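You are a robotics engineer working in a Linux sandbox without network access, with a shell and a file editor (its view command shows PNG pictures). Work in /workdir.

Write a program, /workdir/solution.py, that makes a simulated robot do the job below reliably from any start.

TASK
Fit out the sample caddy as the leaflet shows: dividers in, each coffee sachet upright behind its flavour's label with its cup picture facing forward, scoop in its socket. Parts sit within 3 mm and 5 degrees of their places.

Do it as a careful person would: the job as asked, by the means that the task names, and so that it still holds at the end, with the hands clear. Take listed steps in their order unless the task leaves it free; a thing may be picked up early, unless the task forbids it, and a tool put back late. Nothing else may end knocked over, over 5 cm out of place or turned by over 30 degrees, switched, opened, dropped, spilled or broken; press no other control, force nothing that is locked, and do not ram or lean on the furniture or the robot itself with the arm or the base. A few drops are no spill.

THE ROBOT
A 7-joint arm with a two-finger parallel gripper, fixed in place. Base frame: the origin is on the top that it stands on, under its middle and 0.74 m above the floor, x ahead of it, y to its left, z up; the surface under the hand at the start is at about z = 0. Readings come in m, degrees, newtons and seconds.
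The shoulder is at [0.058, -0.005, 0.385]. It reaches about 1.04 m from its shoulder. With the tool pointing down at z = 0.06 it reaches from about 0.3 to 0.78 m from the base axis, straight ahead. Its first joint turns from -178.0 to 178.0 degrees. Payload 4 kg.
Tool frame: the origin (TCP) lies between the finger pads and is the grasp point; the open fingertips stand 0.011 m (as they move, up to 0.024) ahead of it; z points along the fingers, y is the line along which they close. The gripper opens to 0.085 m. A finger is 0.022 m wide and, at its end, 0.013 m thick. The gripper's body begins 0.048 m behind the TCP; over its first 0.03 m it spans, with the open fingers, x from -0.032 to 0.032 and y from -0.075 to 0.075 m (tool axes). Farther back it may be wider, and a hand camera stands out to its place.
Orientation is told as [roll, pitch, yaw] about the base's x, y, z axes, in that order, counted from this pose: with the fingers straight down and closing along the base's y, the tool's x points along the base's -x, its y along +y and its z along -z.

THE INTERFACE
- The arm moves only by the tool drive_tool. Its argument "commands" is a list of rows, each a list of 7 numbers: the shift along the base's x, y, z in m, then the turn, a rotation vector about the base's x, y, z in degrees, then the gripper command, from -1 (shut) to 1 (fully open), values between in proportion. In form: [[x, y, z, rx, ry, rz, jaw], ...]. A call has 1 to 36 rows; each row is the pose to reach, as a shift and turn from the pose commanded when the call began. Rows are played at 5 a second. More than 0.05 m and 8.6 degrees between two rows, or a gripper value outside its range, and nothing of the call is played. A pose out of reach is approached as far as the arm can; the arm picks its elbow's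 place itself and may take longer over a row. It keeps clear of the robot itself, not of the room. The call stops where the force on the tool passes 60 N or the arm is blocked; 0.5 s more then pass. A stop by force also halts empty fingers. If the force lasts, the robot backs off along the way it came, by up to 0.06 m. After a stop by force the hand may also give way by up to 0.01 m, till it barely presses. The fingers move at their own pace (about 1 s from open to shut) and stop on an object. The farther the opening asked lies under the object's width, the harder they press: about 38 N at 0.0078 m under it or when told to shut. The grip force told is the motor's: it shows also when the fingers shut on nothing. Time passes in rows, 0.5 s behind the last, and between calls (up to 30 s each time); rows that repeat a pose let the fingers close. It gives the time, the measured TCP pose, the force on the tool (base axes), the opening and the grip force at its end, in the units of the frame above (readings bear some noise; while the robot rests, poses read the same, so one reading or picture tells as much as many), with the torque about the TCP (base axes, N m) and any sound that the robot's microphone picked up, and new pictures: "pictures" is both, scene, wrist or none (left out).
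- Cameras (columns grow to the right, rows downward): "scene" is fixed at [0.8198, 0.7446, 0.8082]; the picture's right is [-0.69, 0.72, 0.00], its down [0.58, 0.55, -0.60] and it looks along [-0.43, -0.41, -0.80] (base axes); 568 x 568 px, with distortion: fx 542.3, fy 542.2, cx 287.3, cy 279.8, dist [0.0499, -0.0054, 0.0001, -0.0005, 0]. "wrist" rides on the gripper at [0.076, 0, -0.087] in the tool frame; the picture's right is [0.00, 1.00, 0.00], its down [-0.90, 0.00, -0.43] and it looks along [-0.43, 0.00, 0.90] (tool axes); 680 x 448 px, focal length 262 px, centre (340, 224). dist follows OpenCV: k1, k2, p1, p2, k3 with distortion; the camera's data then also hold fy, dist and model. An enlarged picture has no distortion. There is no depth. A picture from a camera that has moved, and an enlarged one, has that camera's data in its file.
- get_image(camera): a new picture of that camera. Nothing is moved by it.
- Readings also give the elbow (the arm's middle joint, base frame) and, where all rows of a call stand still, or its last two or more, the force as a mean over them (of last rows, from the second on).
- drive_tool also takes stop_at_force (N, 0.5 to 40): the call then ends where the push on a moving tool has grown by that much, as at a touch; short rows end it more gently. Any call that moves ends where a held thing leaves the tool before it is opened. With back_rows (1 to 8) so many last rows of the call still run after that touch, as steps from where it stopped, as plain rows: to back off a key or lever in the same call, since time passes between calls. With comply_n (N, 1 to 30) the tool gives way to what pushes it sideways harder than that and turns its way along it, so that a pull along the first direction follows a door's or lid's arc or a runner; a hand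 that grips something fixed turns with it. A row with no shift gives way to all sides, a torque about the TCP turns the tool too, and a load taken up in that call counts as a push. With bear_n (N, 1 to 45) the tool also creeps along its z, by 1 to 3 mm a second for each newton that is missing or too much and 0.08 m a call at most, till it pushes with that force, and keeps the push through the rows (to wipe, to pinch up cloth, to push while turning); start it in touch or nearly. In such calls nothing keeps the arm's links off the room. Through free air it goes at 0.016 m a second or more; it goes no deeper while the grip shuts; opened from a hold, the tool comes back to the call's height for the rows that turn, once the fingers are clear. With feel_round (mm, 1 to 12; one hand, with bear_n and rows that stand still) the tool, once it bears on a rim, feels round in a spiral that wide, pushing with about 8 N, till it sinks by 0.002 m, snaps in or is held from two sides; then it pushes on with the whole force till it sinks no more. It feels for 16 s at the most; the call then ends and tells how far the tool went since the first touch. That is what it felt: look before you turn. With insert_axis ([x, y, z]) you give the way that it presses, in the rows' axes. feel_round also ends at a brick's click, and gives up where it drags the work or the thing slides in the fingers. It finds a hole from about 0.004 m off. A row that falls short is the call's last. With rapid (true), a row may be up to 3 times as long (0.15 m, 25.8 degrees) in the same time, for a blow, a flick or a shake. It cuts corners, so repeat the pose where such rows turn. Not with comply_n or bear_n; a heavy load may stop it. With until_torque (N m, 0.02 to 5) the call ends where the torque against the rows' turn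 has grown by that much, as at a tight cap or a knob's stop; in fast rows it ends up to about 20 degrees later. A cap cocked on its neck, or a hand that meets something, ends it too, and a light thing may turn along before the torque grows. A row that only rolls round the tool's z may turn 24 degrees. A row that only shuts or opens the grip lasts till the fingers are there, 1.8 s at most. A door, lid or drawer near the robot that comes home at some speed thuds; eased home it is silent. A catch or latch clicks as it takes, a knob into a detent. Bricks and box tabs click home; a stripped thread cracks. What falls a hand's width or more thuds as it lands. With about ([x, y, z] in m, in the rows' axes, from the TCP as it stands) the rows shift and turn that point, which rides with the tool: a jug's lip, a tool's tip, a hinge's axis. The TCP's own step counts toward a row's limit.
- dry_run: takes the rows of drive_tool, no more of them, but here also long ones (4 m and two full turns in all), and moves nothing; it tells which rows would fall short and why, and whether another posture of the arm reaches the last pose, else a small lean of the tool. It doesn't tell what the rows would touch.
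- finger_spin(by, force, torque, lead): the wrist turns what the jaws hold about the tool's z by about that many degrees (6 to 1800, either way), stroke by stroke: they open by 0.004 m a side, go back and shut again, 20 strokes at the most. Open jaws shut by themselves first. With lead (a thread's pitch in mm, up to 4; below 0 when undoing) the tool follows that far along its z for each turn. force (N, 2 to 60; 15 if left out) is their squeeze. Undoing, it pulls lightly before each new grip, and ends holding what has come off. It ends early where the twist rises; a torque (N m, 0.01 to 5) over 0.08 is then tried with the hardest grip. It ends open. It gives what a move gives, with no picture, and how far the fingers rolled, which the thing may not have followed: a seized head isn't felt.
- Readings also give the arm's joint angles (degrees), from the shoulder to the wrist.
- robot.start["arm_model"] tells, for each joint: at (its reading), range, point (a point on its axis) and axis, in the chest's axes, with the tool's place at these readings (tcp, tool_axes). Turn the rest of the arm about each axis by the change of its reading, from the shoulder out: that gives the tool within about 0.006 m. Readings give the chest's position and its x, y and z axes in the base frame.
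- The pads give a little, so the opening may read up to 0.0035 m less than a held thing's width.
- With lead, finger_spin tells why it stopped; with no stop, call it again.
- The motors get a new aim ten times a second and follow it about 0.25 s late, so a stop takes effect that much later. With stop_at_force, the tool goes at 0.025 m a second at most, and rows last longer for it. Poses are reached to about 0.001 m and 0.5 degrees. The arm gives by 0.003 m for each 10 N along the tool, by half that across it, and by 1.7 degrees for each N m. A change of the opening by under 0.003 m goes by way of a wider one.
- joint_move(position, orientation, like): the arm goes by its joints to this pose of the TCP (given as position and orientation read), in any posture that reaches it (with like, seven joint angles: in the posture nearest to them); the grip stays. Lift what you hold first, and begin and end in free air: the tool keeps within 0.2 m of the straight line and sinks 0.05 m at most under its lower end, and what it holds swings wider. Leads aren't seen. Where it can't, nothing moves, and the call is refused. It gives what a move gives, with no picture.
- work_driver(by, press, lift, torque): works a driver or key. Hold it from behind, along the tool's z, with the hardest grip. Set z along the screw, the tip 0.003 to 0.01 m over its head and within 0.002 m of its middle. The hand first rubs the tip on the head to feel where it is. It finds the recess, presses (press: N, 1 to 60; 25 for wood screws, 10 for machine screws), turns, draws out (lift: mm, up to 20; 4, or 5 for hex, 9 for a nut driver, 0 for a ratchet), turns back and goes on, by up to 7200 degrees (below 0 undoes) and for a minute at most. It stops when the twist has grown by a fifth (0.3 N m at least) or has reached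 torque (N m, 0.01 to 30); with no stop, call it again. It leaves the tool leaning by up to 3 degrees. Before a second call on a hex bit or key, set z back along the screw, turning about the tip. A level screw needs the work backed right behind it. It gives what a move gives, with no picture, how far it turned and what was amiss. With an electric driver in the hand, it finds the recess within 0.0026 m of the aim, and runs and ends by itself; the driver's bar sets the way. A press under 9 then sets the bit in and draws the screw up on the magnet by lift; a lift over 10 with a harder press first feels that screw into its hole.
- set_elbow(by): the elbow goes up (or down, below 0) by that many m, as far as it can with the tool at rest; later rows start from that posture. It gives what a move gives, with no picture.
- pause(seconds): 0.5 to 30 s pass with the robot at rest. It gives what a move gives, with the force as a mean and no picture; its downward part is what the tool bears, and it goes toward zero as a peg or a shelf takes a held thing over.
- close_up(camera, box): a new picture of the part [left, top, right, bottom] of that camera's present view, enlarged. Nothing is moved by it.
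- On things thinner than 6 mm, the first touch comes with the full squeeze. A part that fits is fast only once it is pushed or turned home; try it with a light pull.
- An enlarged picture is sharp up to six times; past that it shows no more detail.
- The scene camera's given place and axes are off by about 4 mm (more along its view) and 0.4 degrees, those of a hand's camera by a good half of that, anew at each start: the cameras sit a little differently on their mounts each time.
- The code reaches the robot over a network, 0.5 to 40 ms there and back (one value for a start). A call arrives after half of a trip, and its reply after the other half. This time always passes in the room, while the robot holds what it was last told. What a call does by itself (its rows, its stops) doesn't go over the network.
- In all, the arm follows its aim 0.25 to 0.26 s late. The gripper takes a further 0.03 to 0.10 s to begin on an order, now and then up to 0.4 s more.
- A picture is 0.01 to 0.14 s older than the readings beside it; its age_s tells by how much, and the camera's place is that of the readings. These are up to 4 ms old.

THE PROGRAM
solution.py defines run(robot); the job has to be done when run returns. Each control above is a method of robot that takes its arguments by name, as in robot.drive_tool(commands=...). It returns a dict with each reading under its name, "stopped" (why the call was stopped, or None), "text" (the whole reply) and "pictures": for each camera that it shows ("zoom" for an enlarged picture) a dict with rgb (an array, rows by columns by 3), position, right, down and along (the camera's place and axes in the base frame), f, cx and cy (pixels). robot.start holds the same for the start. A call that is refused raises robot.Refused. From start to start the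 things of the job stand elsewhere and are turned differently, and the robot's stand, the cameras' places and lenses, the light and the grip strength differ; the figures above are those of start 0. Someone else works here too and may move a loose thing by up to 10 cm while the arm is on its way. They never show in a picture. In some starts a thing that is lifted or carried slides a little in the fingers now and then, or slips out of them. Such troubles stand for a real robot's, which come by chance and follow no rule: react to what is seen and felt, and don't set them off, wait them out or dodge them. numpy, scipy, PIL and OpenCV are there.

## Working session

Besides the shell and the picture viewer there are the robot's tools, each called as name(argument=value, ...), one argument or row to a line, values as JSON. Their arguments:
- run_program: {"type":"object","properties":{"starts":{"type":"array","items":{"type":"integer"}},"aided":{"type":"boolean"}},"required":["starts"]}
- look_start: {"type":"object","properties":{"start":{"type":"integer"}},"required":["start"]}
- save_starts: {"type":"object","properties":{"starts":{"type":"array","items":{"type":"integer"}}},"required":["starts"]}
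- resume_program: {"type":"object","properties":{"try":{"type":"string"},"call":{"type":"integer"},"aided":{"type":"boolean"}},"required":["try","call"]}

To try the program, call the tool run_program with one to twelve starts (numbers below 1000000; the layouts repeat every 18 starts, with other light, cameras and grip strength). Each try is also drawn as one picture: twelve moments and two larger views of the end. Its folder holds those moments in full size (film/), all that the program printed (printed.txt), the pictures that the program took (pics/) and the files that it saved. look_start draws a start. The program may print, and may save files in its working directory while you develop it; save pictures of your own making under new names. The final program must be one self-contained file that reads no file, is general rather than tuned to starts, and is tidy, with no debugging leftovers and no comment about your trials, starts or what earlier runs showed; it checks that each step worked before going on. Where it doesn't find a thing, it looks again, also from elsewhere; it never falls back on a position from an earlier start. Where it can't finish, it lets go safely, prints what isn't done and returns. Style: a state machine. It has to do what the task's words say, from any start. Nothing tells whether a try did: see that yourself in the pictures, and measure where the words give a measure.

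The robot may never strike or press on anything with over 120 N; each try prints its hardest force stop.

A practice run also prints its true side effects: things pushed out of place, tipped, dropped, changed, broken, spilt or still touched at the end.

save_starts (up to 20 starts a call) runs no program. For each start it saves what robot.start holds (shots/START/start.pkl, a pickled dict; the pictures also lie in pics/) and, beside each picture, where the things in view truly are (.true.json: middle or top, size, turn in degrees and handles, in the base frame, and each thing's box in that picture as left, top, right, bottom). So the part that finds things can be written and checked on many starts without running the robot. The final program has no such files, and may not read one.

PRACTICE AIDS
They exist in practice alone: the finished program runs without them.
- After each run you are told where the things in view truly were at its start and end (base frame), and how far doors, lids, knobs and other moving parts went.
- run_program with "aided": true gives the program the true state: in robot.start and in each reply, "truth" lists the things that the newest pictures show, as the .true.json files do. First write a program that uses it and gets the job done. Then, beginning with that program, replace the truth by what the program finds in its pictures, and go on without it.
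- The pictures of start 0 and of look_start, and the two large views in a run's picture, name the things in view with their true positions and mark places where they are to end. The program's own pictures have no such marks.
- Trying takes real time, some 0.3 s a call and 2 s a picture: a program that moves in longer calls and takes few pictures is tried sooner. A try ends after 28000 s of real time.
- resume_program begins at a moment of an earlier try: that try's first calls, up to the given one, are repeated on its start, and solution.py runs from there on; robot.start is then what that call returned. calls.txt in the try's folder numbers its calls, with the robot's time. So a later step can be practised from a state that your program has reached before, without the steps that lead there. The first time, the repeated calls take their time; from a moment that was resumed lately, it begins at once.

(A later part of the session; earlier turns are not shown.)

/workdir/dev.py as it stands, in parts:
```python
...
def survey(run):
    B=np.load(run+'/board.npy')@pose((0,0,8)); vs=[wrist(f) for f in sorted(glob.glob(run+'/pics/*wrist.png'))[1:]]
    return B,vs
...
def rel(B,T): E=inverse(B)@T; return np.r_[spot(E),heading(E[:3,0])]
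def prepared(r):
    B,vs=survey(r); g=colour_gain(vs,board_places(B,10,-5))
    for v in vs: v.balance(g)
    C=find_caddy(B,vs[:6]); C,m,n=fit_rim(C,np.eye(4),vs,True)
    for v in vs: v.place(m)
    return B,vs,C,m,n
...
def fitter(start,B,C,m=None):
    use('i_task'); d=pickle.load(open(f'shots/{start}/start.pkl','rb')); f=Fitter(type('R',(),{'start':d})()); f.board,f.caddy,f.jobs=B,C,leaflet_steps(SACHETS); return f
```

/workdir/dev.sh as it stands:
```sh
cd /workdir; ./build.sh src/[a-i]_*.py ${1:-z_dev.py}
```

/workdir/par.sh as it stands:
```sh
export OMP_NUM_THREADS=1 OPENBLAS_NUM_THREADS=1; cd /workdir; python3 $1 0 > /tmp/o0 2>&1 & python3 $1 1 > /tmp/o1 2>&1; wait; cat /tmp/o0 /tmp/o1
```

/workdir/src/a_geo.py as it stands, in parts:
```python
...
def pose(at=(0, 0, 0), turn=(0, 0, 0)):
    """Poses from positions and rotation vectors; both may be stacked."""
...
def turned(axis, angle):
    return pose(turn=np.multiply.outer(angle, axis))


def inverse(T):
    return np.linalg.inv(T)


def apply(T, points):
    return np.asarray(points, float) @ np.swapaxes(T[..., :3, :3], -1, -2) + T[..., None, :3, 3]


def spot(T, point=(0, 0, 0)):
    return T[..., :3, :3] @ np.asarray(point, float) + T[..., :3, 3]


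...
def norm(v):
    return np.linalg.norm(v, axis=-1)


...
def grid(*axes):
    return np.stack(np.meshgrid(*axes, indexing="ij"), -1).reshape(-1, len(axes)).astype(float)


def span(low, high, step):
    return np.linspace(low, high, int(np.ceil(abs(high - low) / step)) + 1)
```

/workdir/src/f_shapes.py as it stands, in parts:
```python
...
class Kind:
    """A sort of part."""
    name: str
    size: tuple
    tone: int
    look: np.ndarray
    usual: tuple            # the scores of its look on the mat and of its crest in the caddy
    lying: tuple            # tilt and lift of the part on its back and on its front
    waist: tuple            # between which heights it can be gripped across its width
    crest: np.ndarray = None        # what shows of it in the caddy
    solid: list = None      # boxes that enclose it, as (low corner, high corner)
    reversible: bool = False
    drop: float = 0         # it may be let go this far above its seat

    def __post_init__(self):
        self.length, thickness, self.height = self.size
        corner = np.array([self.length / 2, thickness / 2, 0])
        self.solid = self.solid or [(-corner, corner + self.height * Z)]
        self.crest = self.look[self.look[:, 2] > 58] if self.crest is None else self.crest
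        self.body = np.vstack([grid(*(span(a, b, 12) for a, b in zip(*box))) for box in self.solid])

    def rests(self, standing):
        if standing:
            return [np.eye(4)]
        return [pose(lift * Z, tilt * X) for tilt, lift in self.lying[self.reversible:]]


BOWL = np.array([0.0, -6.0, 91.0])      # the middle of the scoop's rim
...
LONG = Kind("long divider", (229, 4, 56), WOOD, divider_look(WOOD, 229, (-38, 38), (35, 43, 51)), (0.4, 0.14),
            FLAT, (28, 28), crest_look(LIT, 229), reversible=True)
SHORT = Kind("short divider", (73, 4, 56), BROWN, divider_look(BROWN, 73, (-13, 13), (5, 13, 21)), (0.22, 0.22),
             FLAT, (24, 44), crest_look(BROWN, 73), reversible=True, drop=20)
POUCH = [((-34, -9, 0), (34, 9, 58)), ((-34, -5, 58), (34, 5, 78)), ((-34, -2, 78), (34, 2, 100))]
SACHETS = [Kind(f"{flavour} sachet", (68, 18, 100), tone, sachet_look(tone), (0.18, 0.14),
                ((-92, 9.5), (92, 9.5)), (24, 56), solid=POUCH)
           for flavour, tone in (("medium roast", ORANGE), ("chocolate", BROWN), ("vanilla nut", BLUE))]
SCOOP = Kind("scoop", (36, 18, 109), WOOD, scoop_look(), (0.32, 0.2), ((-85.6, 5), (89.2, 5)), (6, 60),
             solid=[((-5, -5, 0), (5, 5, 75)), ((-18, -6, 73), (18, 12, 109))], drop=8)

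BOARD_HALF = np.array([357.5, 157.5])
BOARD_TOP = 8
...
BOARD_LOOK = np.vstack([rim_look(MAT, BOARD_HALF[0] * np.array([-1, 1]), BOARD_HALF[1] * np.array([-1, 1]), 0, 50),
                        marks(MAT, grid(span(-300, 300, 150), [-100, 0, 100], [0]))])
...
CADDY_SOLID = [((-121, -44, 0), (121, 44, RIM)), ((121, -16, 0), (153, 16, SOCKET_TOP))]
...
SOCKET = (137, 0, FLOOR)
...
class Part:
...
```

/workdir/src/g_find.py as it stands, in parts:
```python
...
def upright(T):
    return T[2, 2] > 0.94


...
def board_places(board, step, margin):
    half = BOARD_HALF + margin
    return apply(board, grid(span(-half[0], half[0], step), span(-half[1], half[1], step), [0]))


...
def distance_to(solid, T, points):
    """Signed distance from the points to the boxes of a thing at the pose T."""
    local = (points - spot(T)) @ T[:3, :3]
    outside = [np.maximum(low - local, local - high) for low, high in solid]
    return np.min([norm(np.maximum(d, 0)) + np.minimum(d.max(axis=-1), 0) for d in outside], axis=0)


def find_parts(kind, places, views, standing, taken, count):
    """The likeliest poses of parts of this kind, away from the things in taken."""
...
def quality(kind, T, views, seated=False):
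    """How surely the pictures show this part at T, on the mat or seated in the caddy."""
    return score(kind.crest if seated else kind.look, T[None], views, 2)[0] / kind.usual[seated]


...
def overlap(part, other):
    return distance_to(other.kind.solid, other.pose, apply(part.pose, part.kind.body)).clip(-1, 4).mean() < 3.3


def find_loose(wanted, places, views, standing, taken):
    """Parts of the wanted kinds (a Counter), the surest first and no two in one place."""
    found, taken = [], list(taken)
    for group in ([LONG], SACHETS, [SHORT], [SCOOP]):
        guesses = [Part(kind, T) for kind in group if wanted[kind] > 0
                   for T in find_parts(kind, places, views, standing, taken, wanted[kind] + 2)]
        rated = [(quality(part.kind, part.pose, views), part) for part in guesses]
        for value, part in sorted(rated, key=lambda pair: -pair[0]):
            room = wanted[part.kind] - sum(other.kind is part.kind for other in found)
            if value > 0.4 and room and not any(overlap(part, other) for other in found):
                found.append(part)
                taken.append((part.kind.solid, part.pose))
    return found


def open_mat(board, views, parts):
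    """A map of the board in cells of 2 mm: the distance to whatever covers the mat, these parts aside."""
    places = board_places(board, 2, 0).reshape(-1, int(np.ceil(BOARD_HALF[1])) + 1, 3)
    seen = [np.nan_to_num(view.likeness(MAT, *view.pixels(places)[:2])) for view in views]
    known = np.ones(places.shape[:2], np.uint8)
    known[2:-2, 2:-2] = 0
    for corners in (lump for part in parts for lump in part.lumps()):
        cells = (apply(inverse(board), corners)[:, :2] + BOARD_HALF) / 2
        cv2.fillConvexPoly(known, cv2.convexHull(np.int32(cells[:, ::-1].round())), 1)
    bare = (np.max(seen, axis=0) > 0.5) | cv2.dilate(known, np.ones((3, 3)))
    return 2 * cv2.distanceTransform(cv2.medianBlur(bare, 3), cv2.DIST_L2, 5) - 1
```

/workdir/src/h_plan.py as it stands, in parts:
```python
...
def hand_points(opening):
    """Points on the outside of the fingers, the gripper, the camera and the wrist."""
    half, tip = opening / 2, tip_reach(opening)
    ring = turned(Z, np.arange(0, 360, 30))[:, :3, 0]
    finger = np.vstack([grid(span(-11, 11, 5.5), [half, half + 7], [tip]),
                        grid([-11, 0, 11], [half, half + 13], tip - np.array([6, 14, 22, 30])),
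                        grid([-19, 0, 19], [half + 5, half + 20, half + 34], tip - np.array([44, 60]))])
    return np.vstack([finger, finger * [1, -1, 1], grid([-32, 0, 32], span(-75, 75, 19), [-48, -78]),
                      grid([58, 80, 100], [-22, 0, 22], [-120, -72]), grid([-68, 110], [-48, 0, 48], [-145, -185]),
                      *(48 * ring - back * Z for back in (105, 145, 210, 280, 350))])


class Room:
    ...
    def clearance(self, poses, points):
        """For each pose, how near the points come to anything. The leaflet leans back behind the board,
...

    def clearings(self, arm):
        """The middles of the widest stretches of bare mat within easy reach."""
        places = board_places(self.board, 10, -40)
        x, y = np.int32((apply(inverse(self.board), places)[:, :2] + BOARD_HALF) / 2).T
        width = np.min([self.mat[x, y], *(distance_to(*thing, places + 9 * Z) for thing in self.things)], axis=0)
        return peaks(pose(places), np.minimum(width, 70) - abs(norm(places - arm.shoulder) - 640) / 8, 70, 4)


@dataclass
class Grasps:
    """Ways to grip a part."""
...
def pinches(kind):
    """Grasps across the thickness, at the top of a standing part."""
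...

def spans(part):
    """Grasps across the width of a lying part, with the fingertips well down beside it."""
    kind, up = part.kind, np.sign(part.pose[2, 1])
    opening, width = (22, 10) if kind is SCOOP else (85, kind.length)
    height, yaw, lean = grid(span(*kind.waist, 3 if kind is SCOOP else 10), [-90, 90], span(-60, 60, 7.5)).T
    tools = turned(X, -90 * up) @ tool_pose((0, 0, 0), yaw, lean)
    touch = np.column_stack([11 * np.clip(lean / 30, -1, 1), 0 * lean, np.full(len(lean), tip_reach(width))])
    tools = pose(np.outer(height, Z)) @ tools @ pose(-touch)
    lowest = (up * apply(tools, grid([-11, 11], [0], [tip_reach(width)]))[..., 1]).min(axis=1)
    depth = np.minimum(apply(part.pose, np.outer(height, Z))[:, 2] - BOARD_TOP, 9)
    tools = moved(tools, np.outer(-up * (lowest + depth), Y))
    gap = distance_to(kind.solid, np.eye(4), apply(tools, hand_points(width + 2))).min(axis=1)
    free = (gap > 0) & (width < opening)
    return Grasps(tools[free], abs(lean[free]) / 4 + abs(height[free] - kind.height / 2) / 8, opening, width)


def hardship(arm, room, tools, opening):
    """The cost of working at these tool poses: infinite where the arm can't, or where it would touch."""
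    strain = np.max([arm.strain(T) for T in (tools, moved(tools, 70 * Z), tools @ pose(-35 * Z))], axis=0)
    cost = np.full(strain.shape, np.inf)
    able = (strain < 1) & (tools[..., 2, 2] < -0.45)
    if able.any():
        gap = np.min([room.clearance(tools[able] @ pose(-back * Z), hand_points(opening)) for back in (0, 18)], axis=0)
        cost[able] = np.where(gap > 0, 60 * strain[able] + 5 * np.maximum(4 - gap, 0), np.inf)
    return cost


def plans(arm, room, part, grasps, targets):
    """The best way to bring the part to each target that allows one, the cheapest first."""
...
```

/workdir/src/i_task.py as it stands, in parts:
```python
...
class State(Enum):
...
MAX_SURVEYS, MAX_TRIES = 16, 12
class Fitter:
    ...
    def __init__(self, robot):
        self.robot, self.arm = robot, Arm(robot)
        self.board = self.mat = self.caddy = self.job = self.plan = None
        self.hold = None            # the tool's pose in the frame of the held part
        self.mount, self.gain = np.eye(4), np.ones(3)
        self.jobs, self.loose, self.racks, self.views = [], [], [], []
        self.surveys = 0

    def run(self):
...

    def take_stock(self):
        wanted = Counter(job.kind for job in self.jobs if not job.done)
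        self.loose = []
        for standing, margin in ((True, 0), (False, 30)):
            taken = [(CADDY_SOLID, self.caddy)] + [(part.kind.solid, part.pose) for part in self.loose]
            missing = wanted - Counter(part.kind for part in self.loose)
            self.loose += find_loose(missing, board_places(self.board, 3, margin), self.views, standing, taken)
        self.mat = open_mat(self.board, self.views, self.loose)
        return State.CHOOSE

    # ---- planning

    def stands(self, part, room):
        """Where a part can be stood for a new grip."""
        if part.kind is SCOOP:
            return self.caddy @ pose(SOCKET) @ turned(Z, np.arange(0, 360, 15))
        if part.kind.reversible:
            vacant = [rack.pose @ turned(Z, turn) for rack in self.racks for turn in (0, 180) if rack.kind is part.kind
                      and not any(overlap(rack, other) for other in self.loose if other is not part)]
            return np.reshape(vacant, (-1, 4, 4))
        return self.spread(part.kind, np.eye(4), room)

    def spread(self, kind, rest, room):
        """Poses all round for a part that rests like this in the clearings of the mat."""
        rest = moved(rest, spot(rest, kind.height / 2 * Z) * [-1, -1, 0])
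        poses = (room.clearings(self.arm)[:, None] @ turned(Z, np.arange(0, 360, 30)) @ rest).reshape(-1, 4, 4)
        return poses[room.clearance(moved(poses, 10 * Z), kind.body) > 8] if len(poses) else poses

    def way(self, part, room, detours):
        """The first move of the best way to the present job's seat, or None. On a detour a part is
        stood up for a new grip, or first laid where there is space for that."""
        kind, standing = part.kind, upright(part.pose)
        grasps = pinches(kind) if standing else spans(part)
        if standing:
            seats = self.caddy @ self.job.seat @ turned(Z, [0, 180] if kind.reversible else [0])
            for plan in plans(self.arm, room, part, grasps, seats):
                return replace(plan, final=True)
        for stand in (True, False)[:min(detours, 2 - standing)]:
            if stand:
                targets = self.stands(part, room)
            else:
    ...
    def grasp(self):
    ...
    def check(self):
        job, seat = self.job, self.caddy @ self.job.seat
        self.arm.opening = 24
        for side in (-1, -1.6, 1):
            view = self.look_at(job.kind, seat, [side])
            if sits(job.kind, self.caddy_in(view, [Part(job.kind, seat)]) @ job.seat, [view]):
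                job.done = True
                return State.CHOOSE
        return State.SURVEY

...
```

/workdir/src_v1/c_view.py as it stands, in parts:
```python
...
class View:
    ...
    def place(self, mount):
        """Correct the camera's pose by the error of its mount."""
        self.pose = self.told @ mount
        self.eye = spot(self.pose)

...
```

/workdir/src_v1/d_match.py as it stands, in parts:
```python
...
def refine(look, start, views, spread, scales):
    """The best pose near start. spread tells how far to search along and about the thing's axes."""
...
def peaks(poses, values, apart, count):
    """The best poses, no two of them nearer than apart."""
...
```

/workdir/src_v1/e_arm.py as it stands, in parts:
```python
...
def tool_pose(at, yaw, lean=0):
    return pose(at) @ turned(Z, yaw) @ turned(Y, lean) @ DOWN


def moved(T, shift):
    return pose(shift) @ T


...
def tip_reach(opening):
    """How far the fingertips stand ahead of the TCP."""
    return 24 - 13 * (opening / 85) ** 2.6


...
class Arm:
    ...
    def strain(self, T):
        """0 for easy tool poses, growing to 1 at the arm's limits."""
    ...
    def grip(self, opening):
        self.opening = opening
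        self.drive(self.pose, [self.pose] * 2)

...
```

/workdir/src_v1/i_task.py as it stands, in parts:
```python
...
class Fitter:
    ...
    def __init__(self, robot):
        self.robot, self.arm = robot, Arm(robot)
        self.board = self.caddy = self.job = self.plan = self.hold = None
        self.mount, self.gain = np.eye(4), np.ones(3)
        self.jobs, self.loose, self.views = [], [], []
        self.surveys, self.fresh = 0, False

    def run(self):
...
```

```bash
cd /workdir && python3 - <<'E'
p='src/h_plan.py'; s=open(p).read()
a=s.index('def spans'); b=s.index('def hardship')
s=s[:a]+'''def spans(part, heights, skews, opening, width, graze=0):
    """Grasps across the width of a lying part at these heights of it, with the fingertips well down beside it."""
    up, tip = np.sign(part.pose[2, 1]), tip_reach(width)
    height, skew, yaw, lean = grid(heights, skews, [-90, 90], span(-60, 60, 7.5)).T
    touch = np.outer(11 * np.clip(lean / 45, -1, 1), X) + tip * Z
    tools = pose(np.outer(height, Z), -90 * up * X) @ tool_pose((0, 0, 0), yaw + skew, lean) @ pose(-touch)
    lowest = (up * apply(tools, grid([-11, 11], [0], [tip]))[..., 1]).min(axis=1)
    depth = np.minimum(apply(part.pose, np.outer(height, Z))[:, 2] - BOARD_TOP, 9)
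    tools = moved(tools, np.outer(-up * (lowest + depth), Y))
    free = distance_to(part.kind.solid, np.eye(4), apply(tools, hand_points(width + 2))).min(axis=1) > -graze
    costs = abs(lean) / 4 + abs(skew) / 8 + abs(height - part.kind.height / 2) / 8
    return Grasps(tools[free], costs[free], opening, width)


def grips(part, standing_up):
    """The sets of grasps for a part, the surest first."""
    if upright(part.pose):
        return [pinches(part.kind)]
    if part.kind is not SCOOP:
        return [spans(part, (24, 34, 44), [0], 85, part.kind.length)] if part.kind.length < 80 else []
    by_handle = spans(part, span(6, 60, 3), [0], 22, 10)
    return [by_handle] if standing_up else [by_handle, spans(part, BOWL[2:], span(-40, 40, 10), 50, 36, graze=7)]


'''+s[b:]
open(p,'w').write(s)
p='src/f_shapes.py'; s=open(p).read()
s=s.replace("    waist: tuple            # between which heights it can be gripped across its width\n","").replace("FLAT, (28, 28), ","FLAT, ").replace("FLAT, (24, 44), ","FLAT, ").replace(" (24, 56), solid"," solid").replace(" (6, 60),\n","\n")
open(p,'w').write(s)
p='src/i_task.py'; s=open(p).read()
a=s.index('    def take_stock'); b=s.index('    def aim')
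s=s[:a]+'''    def take_stock(self):
        wanted = Counter(job.kind for job in self.jobs if not job.done)
        self.loose = find_loose(wanted, self.board, self.caddy, self.views)
        self.mat = open_mat(self.board, self.views, [part for part in self.loose if not upright(part.pose)])
        self.fresh = True
        return State.CHOOSE

    # ---- planning

    def stands(self, part, room):
        """Where a part can be stood for a new grip."""
        if part.kind is SCOOP:
            return self.caddy @ pose(SOCKET) @ turned(Z, np.arange(0, 360, 15))
        if part.kind.reversible:
            vacant = [rack.pose @ turned(Z, turn) for rack in self.racks for turn in (0, 180) if rack.kind is part.kind
                      and not any(overlap(rack, other) for other in self.loose if other is not part)]
            return np.reshape(vacant, (-1, 4, 4))
        return room.places_for(self.arm, part.kind, np.eye(4))

    def beds(self, part, room):
        """Where a lying part can be laid with space around it."""
        return room.places_for(self.arm, part.kind, max(part.kind.rests(False), key=lambda T: T[2] @ part.pose[2]))

    def way(self, part, room, detours):
        """The first move of the best way to the present job's seat, or None. On a detour a part is
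        stood up for a new grip, or first laid where there is space for that."""
        kind, standing = part.kind, upright(part.pose)
        if standing:
            seats = self.caddy @ self.job.seat @ turned(Z, [0, 180] if kind.reversible else [0])
            for plan in plans(self.arm, room, part, pinches(kind), seats):
                return replace(plan, final=True)
        for stand in (True, False)[:min(detours, 2 - standing)]:
            targets = self.stands(part, room) if stand else self.beds(part, room)
            for grasps in grips(part, stand):
                ways = (replace(plan, cost=plan.cost + onward.cost + 100)
                        for plan in plans(self.arm, room, part, grasps, targets)
                        if (onward := self.way(Part(kind, plan.target), room, 1 - stand)))
                if best := min(islice(ways, 8), key=lambda plan: plan.cost, default=None):
                    return best
        return None

    def choose(self):
        """Detours need the mat as it is now, so they are planned only on a fresh survey."""
        self.job = next((job for job in self.jobs if not job.done and job.tries < MAX_TRIES), None)
        if self.job is None:
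            return State.LEAVE
        parts = [part for part in self.loose if part.kind is self.job.kind]
        for detours in (0, 2)[:1 + self.fresh]:
            ways = [plan for part in parts if (plan := self.way(part, self.room(part), detours))]
            if ways:
                self.plan = min(ways, key=lambda plan: plan.cost)
                self.job.tries += 1
                return State.AIM
        self.job.tries += 4 * self.fresh
        return State.SURVEY

'''+s[b:]
s=s.replace("        self.surveys = 0\n","        self.surveys, self.fresh = 0, False\n").replace("                job.done = True\n","                job.done, self.fresh = True, False\n")
open(p,'w').write(s)
p='src/h_plan.py'; s=open(p).read()
a=s.index('    def clearings'); b=s.index('@dataclass\nclass Grasps')
s=s[:a]+'''    def places_for(self, arm, kind, rest):
        """Poses all round for a part that rests like this, on the widest stretches of bare mat in easy reach."""
        places = board_places(self.board, 10, -40)
        x, y = np.int32((apply(inverse(self.board), places)[:, :2] + BOARD_HALF) / 2).T
        width = np.min([self.mat[x, y], *(distance_to(*thing, places + 9 * Z) for thing in self.things)], axis=0)
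        ease = np.minimum(width, 70) - abs(norm(places - arm.shoulder) - 640) / 8
        rest = moved(rest, spot(rest, kind.height / 2 * Z) * [-1, -1, 0])
        poses = (peaks(pose(places), ease + 100, 70, 4)[:, None] @ turned(Z, np.arange(0, 360, 30)) @ rest).reshape(-1, 4, 4)
        return poses[self.clearance(moved(poses, 10 * Z), kind.body) > 8]


'''+s[b:]
open(p,'w').write(s)
p='src/g_find.py'; s=open(p).read()
a=s.index('def find_loose'); b=s.index('def open_mat')
s=s[:a]+'''def surest(guesses, wanted):
    """The best of the rated parts: no more of a kind than wanted, and no two in one place."""
    found = []
    for value, part in sorted(guesses, key=lambda guess: -guess[0]):
        room = wanted[part.kind] - sum(other.kind is part.kind for _, other in found)
        if value > 0.4 and room and not any(overlap(part, other) for _, other in found):
            found.append((value, part))
    return found


def find_loose(wanted, board, caddy, views):
    """Parts of the wanted kinds (a Counter). Those not surely seen standing are also sought lying."""
    guesses = []
    for standing, margin in ((True, 0), (False, 30)):
        for group in ([LONG], SACHETS, [SHORT], [SCOOP]):
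            sure = [part for value, part in surest(guesses, wanted) if value > 0.65]
            taken = [(CADDY_SOLID, caddy)] + [(part.kind.solid, part.pose) for part in sure]
            for kind, count in (wanted - Counter(part.kind for part in sure)).items():
                if kind in group:
                    guesses += [(quality(kind, T, views), Part(kind, T)) for T in
                                find_parts(kind, board_places(board, 3, margin), views, standing, taken, count + 2)]
    return [part for _, part in surest(guesses, wanted)]


'''+s[b:]
s=s.replace("cv2.medianBlur(bare, 3)","bare")
open(p,'w').write(s)
E
bash dev.sh
cat > /tmp/t.py <<'E'
exec(open('/workdir/dev.py').read())
i=(5,11)[int(sys.argv[1])]
B,vs,C,m,n=prepared(f'runs/011_start{i}'); B=refine(BOARD_LOOK,B,vs,(10,10,0,0,0,1),(12,6,3))
f=fitter(i,B,C); f.views=vs; t=time.time(); f.take_stock(); print('%.0fs'%(time.time()-t),*['|%s %s %.1f'%(p.kind.name[:3],rel(f.board,p.pose).round().astype(int).tolist(),quality(p.kind,p.pose,f.views)) for p in f.loose])
for j in f.jobs[:-1]: j.done=True
f.mat=open_mat(B,vs,f.loose)
part=[p for p in f.loose if p.kind is SCOOP][0]; f.loose=[part]; f.job=f.jobs[-1]; print(part.pose[2])
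for k in range(3):
    t=time.time(); p=f.way(part,f.room(part),2)
    if p is None: print('none'); break
    print('%.0fs'%(time.time()-t),p.final,p.width,rel(B,p.target),'cost',p.cost,'tcp',spot(p.grasp),'dir',p.grasp[:3,2],'strain',f.arm.strain(part.pose@p.grasp),f.arm.strain(p.target@p.grasp)); part=Part(SCOOP,p.target); f.loose=[part]
E
bash par.sh /tmp/t.py
```

```text
1338 /workdir/solution.py
30s |van [-205, 0, 0, 0] 2.2 |cho [214, 1, 0, -180] 1.7 |sco [277, -15, 5, 6] 1.3 |sho [-305, -70, 0, -90] 1.3 |van [215, 55, 0, 0] 1.2 |med [215, -55, 0, 0] 1.1 |sho [-305, 70, 0, -90] 1.1 |med [-205, -55, 0, 179] 1.0 |van [215, -110, 0, 0] 1.0 |lon [0, 65, 0, 180] 1.0 |cho [-205, 55, 0, 0] 1.0 |lon [0, 115, 0, -180] 1.0 |cho [-205, -110, 0, 0] 0.9
[-0.    1.    0.01 12.99]
25s False 10 [ 371.99 -117.45    5.    -89.94] cost 256.8719806295214 tcp [ 0.   20.91  8.66] dir [-0.   -0.97 -0.26] strain 0.0 0.041282027086517833
4s False 10 [ 131.99  -74.85    6.   -119.94] cost 125.09126496434075 tcp [-0.   20.49 59.62] dir [ 0.   -0.87 -0.5 ] strain 0.0 0.0
0s True 18 [131.99 -74.85   6.     0.06] cost 13.986290021044786 tcp [ 0.  3. 99.] dir [ 0.  0. -1.] strain 0.0 0.0
41s |van [-206, -1, 0, 0] 2.1 |cho [215, -1, 0, -179] 1.8 |van [215, 53, 0, 1] 1.4 |sho [-306, 69, 0, -90] 1.3 |cho [-207, 54, 0, 0] 1.2 |sco [296, -103, 5, -168] 1.1 |lon [0, 64, 0, 0] 1.0 |sho [-306, -70, 0, -90] 1.0 |lon [0, 114, 0, 0] 0.9 |med [-205, -56, 0, 179] 0.9 |med [214, -56, 0, 1] 0.8 |van [214, -111, 0, 0] 0.7 |med [-206, 109, 0, 0] 0.6 |cho [-205, -110, 0, -2] 0.5
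[ 0.    1.    0.01 12.98]
17s False 36 [-47.24  11.99   5.   119.91] cost 252.9571386012243 tcp [ 1.22 18.85 94.35] dir [-0.13 -0.92 -0.36] strain 0.0 0.0
3s False 10 [131.51 -75.89   6.   -15.02] cost 122.15577898827347 tcp [ 0.   19.9  64.31] dir [-0.   -0.79 -0.61] strain 0.0 0.010865418239462911
0s True 18 [131.51 -75.89   6.    -0.02] cost 3.60425616027284 tcp [-0.42  3.   98.99] dir [ 0.05  0.   -1.  ] strain 0.0 0.0
```

```bash
cd /workdir && python3 - <<'E'
p='src/h_plan.py'; s=open(p).read()
s=s.replace('''grid([-19, 0, 19], [half + 5, half + 20, half + 34], tip - np.array([44, 60]))])
    return np.vstack([finger, finger * [1, -1, 1], grid([-32, 0, 32], span(-75, 75, 19), [-48, -78]),
''','''grid(span(-19, 19, 10), span(half + 4, half + 34, 10), [tip - 44]),
                        grid([-19, 19], [half + 19, half + 34], tip - np.array([53, 62]))])
    return np.vstack([finger, finger * [1, -1, 1], grid(span(-32, 32, 16), span(-75, 75, 13), [-48]),
                      grid([-32, 32], span(-75, 75, 19), [-63, -78]),
''')
s=s.replace('''        poses = (peaks(pose(places), ease + 100, 70, 4)[:, None] @ turned(Z, np.arange(0, 360, 30)) @ rest).reshape(-1, 4, 4)
        return poses[self.clearance(moved(poses, 10 * Z), kind.body) > 8]
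''','''        middles = peaks(pose(places), ease + 100, 70, 4)
        poses = (middles[:, None] @ turned(Z, np.arange(0, 360, 30)) @ rest).reshape(-1, 4, 4)
        on_board = (abs(apply(inverse(self.board) @ poses, kind.body)[..., :2]) < BOARD_HALF - 15).all(axis=(1, 2))
        return poses[on_board & (self.clearance(moved(poses, 10 * Z), kind.body) > 8)]
''')
s=s.replace("places = board_places(self.board, 10, -40)","places = board_places(self.board, 10, -50)")
open(p,'w').write(s)
p='src/f_shapes.py'; s=open(p).read()
s=s.replace("((-34, -2, 78), (34, 2, 100))","((-34, -3, 78), (34, 3, 100))")
open(p,'w').write(s)
E
bash dev.sh; bash par.sh /tmp/t.py | cut -c1-200
```

```text
1342 /workdir/solution.py
30s |van [-205, 0, 0, 0] 2.2 |cho [214, 1, 0, -180] 1.7 |sco [277, -15, 5, 6] 1.3 |sho [-305, -70, 0, -90] 1.3 |van [215, 55, 0, 0] 1.2 |med [215, -55, 0, 0] 1.1 |sho [-305, 70, 0, -90] 1.1 |med [-205
[-0.    1.    0.01 12.99]
12s False 10 [ 54.49  39.15   5.   -89.94] cost 280.36819696033217 tcp [ 0.   20.91  8.66] dir [-0.   -0.97 -0.26] strain 0.0 0.0
2s False 10 [ 131.99  -74.85    6.   -134.94] cost 151.87580708288712 tcp [ 0.   20.49 59.62] dir [-0.   -0.87 -0.5 ] strain 0.0 0.2977890890189815
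0s True 18 [131.99 -74.85   6.     0.06] cost 6.972114958430619 tcp [ 0.  3. 99.] dir [ 0.  0. -1.] strain 0.0 0.0
36s |van [-206, -1, 0, 0] 2.1 |cho [215, -1, 0, -179] 1.8 |van [215, 53, 0, 1] 1.4 |sho [-306, 69, 0, -90] 1.3 |cho [-207, 54, 0, 0] 1.2 |sco [296, -103, 5, -168] 1.1 |lon [0, 64, 0, 0] 1.0 |sho [-306
[ 0.    1.    0.01 12.98]
12s False 36 [-47.24  11.92   5.   119.91] cost 255.741857612827 tcp [ 1.22 18.85 94.35] dir [-0.13 -0.92 -0.36] strain 0.0 0.0
3s False 10 [131.51 -75.89   6.   -15.02] cost 124.94067815398441 tcp [ 0.   19.9  64.31] dir [-0.   -0.79 -0.61] strain 0.0 0.010865418239462911
0s True 18 [131.51 -75.89   6.    -0.02] cost 3.60425616027284 tcp [-0.42  3.   98.99] dir [ 0.05  0.   -1.  ] strain 0.0 0.0
```

run_program(
  starts=[5,11],
  aided=true,
)

```text
start 5: the program ran to its end; ended at 697 s after 362 calls; force stops 0; side effects: none; picture: runs/015_start5/film.png
truly, at the start (base frame, m): long divider middle [0.36, 0.295, 0.036], turned 180.0 degrees; long divider middle [0.36, 0.245, 0.036], turned 180.0 degrees; short divider middle [0.665, 0.43, 0.036], turned -90.0 degrees; short divider middle [0.665, 0.29, 0.036], turned -90.0 degrees; medium roast sachet middle [0.565, 0.25, 0.058], turned 180.0 degrees; medium roast sachet middle [0.145, 0.415, 0.058], turned 180.0 degrees; medium roast sachet middle [0.565, 0.415, 0.058], turned 0.0 degrees; chocolate sachet middle [0.565, 0.47, 0.058], turned 180.0 degrees; chocolate sachet middle [0.145, 0.36, 0.058], turned 0.0 degrees; chocolate sachet middle [0.565, 0.305, 0.058], turned 180.0 degrees; vanilla nut sachet middle [0.565, 0.36, 0.058], turned 180.0 degrees; vanilla nut sachet middle [0.145, 0.305, 0.058], turned 180.0 degrees; vanilla nut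 sachet middle [0.145, 0.47, 0.058], turned 180.0 degrees; coffee scoop middle [0.077, 0.429, 0.017], turned -174.0 degrees; sample caddy middle [0.349, 0.435, 0.034], turned 180.0 degrees; caddy board middle [0.36, 0.36, 0.019], turned 180.0 degrees
truly, at the end (base frame, m): long divider middle [0.365, 0.423, 0.042], turned 180.0 degrees; long divider middle [0.365, 0.449, 0.042], turned 180.0 degrees; short divider middle [0.327, 0.436, 0.042], turned 90.0 degrees; short divider middle [0.403, 0.436, 0.042], turned -90.0 degrees; medium roast sachet middle [0.441, 0.436, 0.064], turned -180.0 degrees; medium roast sachet middle [0.44, 0.411, 0.064], turned 180.0 degrees; medium roast sachet middle [0.44, 0.462, 0.064], turned -180.0 degrees; chocolate sachet middle [0.365, 0.41, 0.064], turned 180.0 degrees; chocolate sachet middle [0.364, 0.463, 0.064], turned -180.0 degrees; chocolate sachet middle [0.364, 0.436, 0.064], turned -180.0 degrees; vanilla nut sachet middle [0.288, 0.436, 0.064], turned 180.0 degrees; vanilla nut sachet middle [0.289, 0.462, 0.064], turned -180.0 degrees; vanilla nut sachet middle [0.288, 0.41, 0.064], turned 179.0 degrees; coffee scoop middle [0.228, 0.432, 0.069], turned -180.0 degrees; sample caddy middle [0.348, 0.436, 0.034], turned 180.0 degrees; caddy board middle [0.36, 0.36, 0.019], turned 180.0 degrees

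start 11: the program ran to its end; ended at 982 s after 472 calls; force stops 0; side effects: none; picture: runs/015_start11/film.png
truly, at the start (base frame, m): long divider middle [0.295, 0.44, 0.036], turned 90.0 degrees; long divider middle [0.245, 0.44, 0.036], turned 90.0 degrees; short divider middle [0.43, 0.135, 0.036], turned -180.0 degrees; short divider middle [0.29, 0.135, 0.036], turned -180.0 degrees; medium roast sachet middle [0.25, 0.235, 0.058], turned 90.0 degrees; medium roast sachet middle [0.415, 0.655, 0.058], turned 90.0 degrees; medium roast sachet middle [0.415, 0.235, 0.058], turned -90.0 degrees; chocolate sachet middle [0.47, 0.235, 0.058], turned 90.0 degrees; chocolate sachet middle [0.36, 0.655, 0.058], turned -90.0 degrees; chocolate sachet middle [0.305, 0.235, 0.058], turned 90.0 degrees; vanilla nut sachet middle [0.36, 0.235, 0.058], turned 90.0 degrees; vanilla nut sachet middle [0.305, 0.655, 0.058], turned 90.0 degrees; vanilla nut sachet middle [0.47, 0.655, 0.058], turned 90.0 degrees; coffee scoop middle [0.409, 0.725, 0.017], turned -78.0 degrees; caddy leaflet middle [0.021, 0.531, 0.133], turned 81.0 degrees
truly, at the end (base frame, m): long divider middle [0.421, 0.436, 0.042], turned 90.0 degrees; long divider middle [0.448, 0.435, 0.042], turned 90.0 degrees; short divider middle [0.434, 0.474, 0.042], turned -180.0 degrees; short divider middle [0.435, 0.397, 0.042], turned 179.0 degrees; medium roast sachet middle [0.433, 0.36, 0.064], turned 90.0 degrees; medium roast sachet middle [0.462, 0.359, 0.064], turned 91.0 degrees; medium roast sachet middle [0.408, 0.359, 0.064], turned 90.0 degrees; chocolate sachet middle [0.408, 0.435, 0.064], turned 90.0 degrees; chocolate sachet middle [0.46, 0.438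, 0.064], turned 90.0 degrees; chocolate sachet middle [0.434, 0.434, 0.064], turned 91.0 degrees; vanilla nut sachet middle [0.434, 0.511, 0.064], turned 91.0 degrees; vanilla nut sachet middle [0.407, 0.51, 0.064], turned 90.0 degrees; vanilla nut sachet middle [0.459, 0.512, 0.064], turned 91.0 degrees; coffee scoop middle [0.431, 0.573, 0.069], turned 88.0 degrees; sample caddy middle [0.435, 0.451, 0.034], turned 90.0 degrees; caddy board middle [0.36, 0.44, 0.019], turned 90.0 degrees
```

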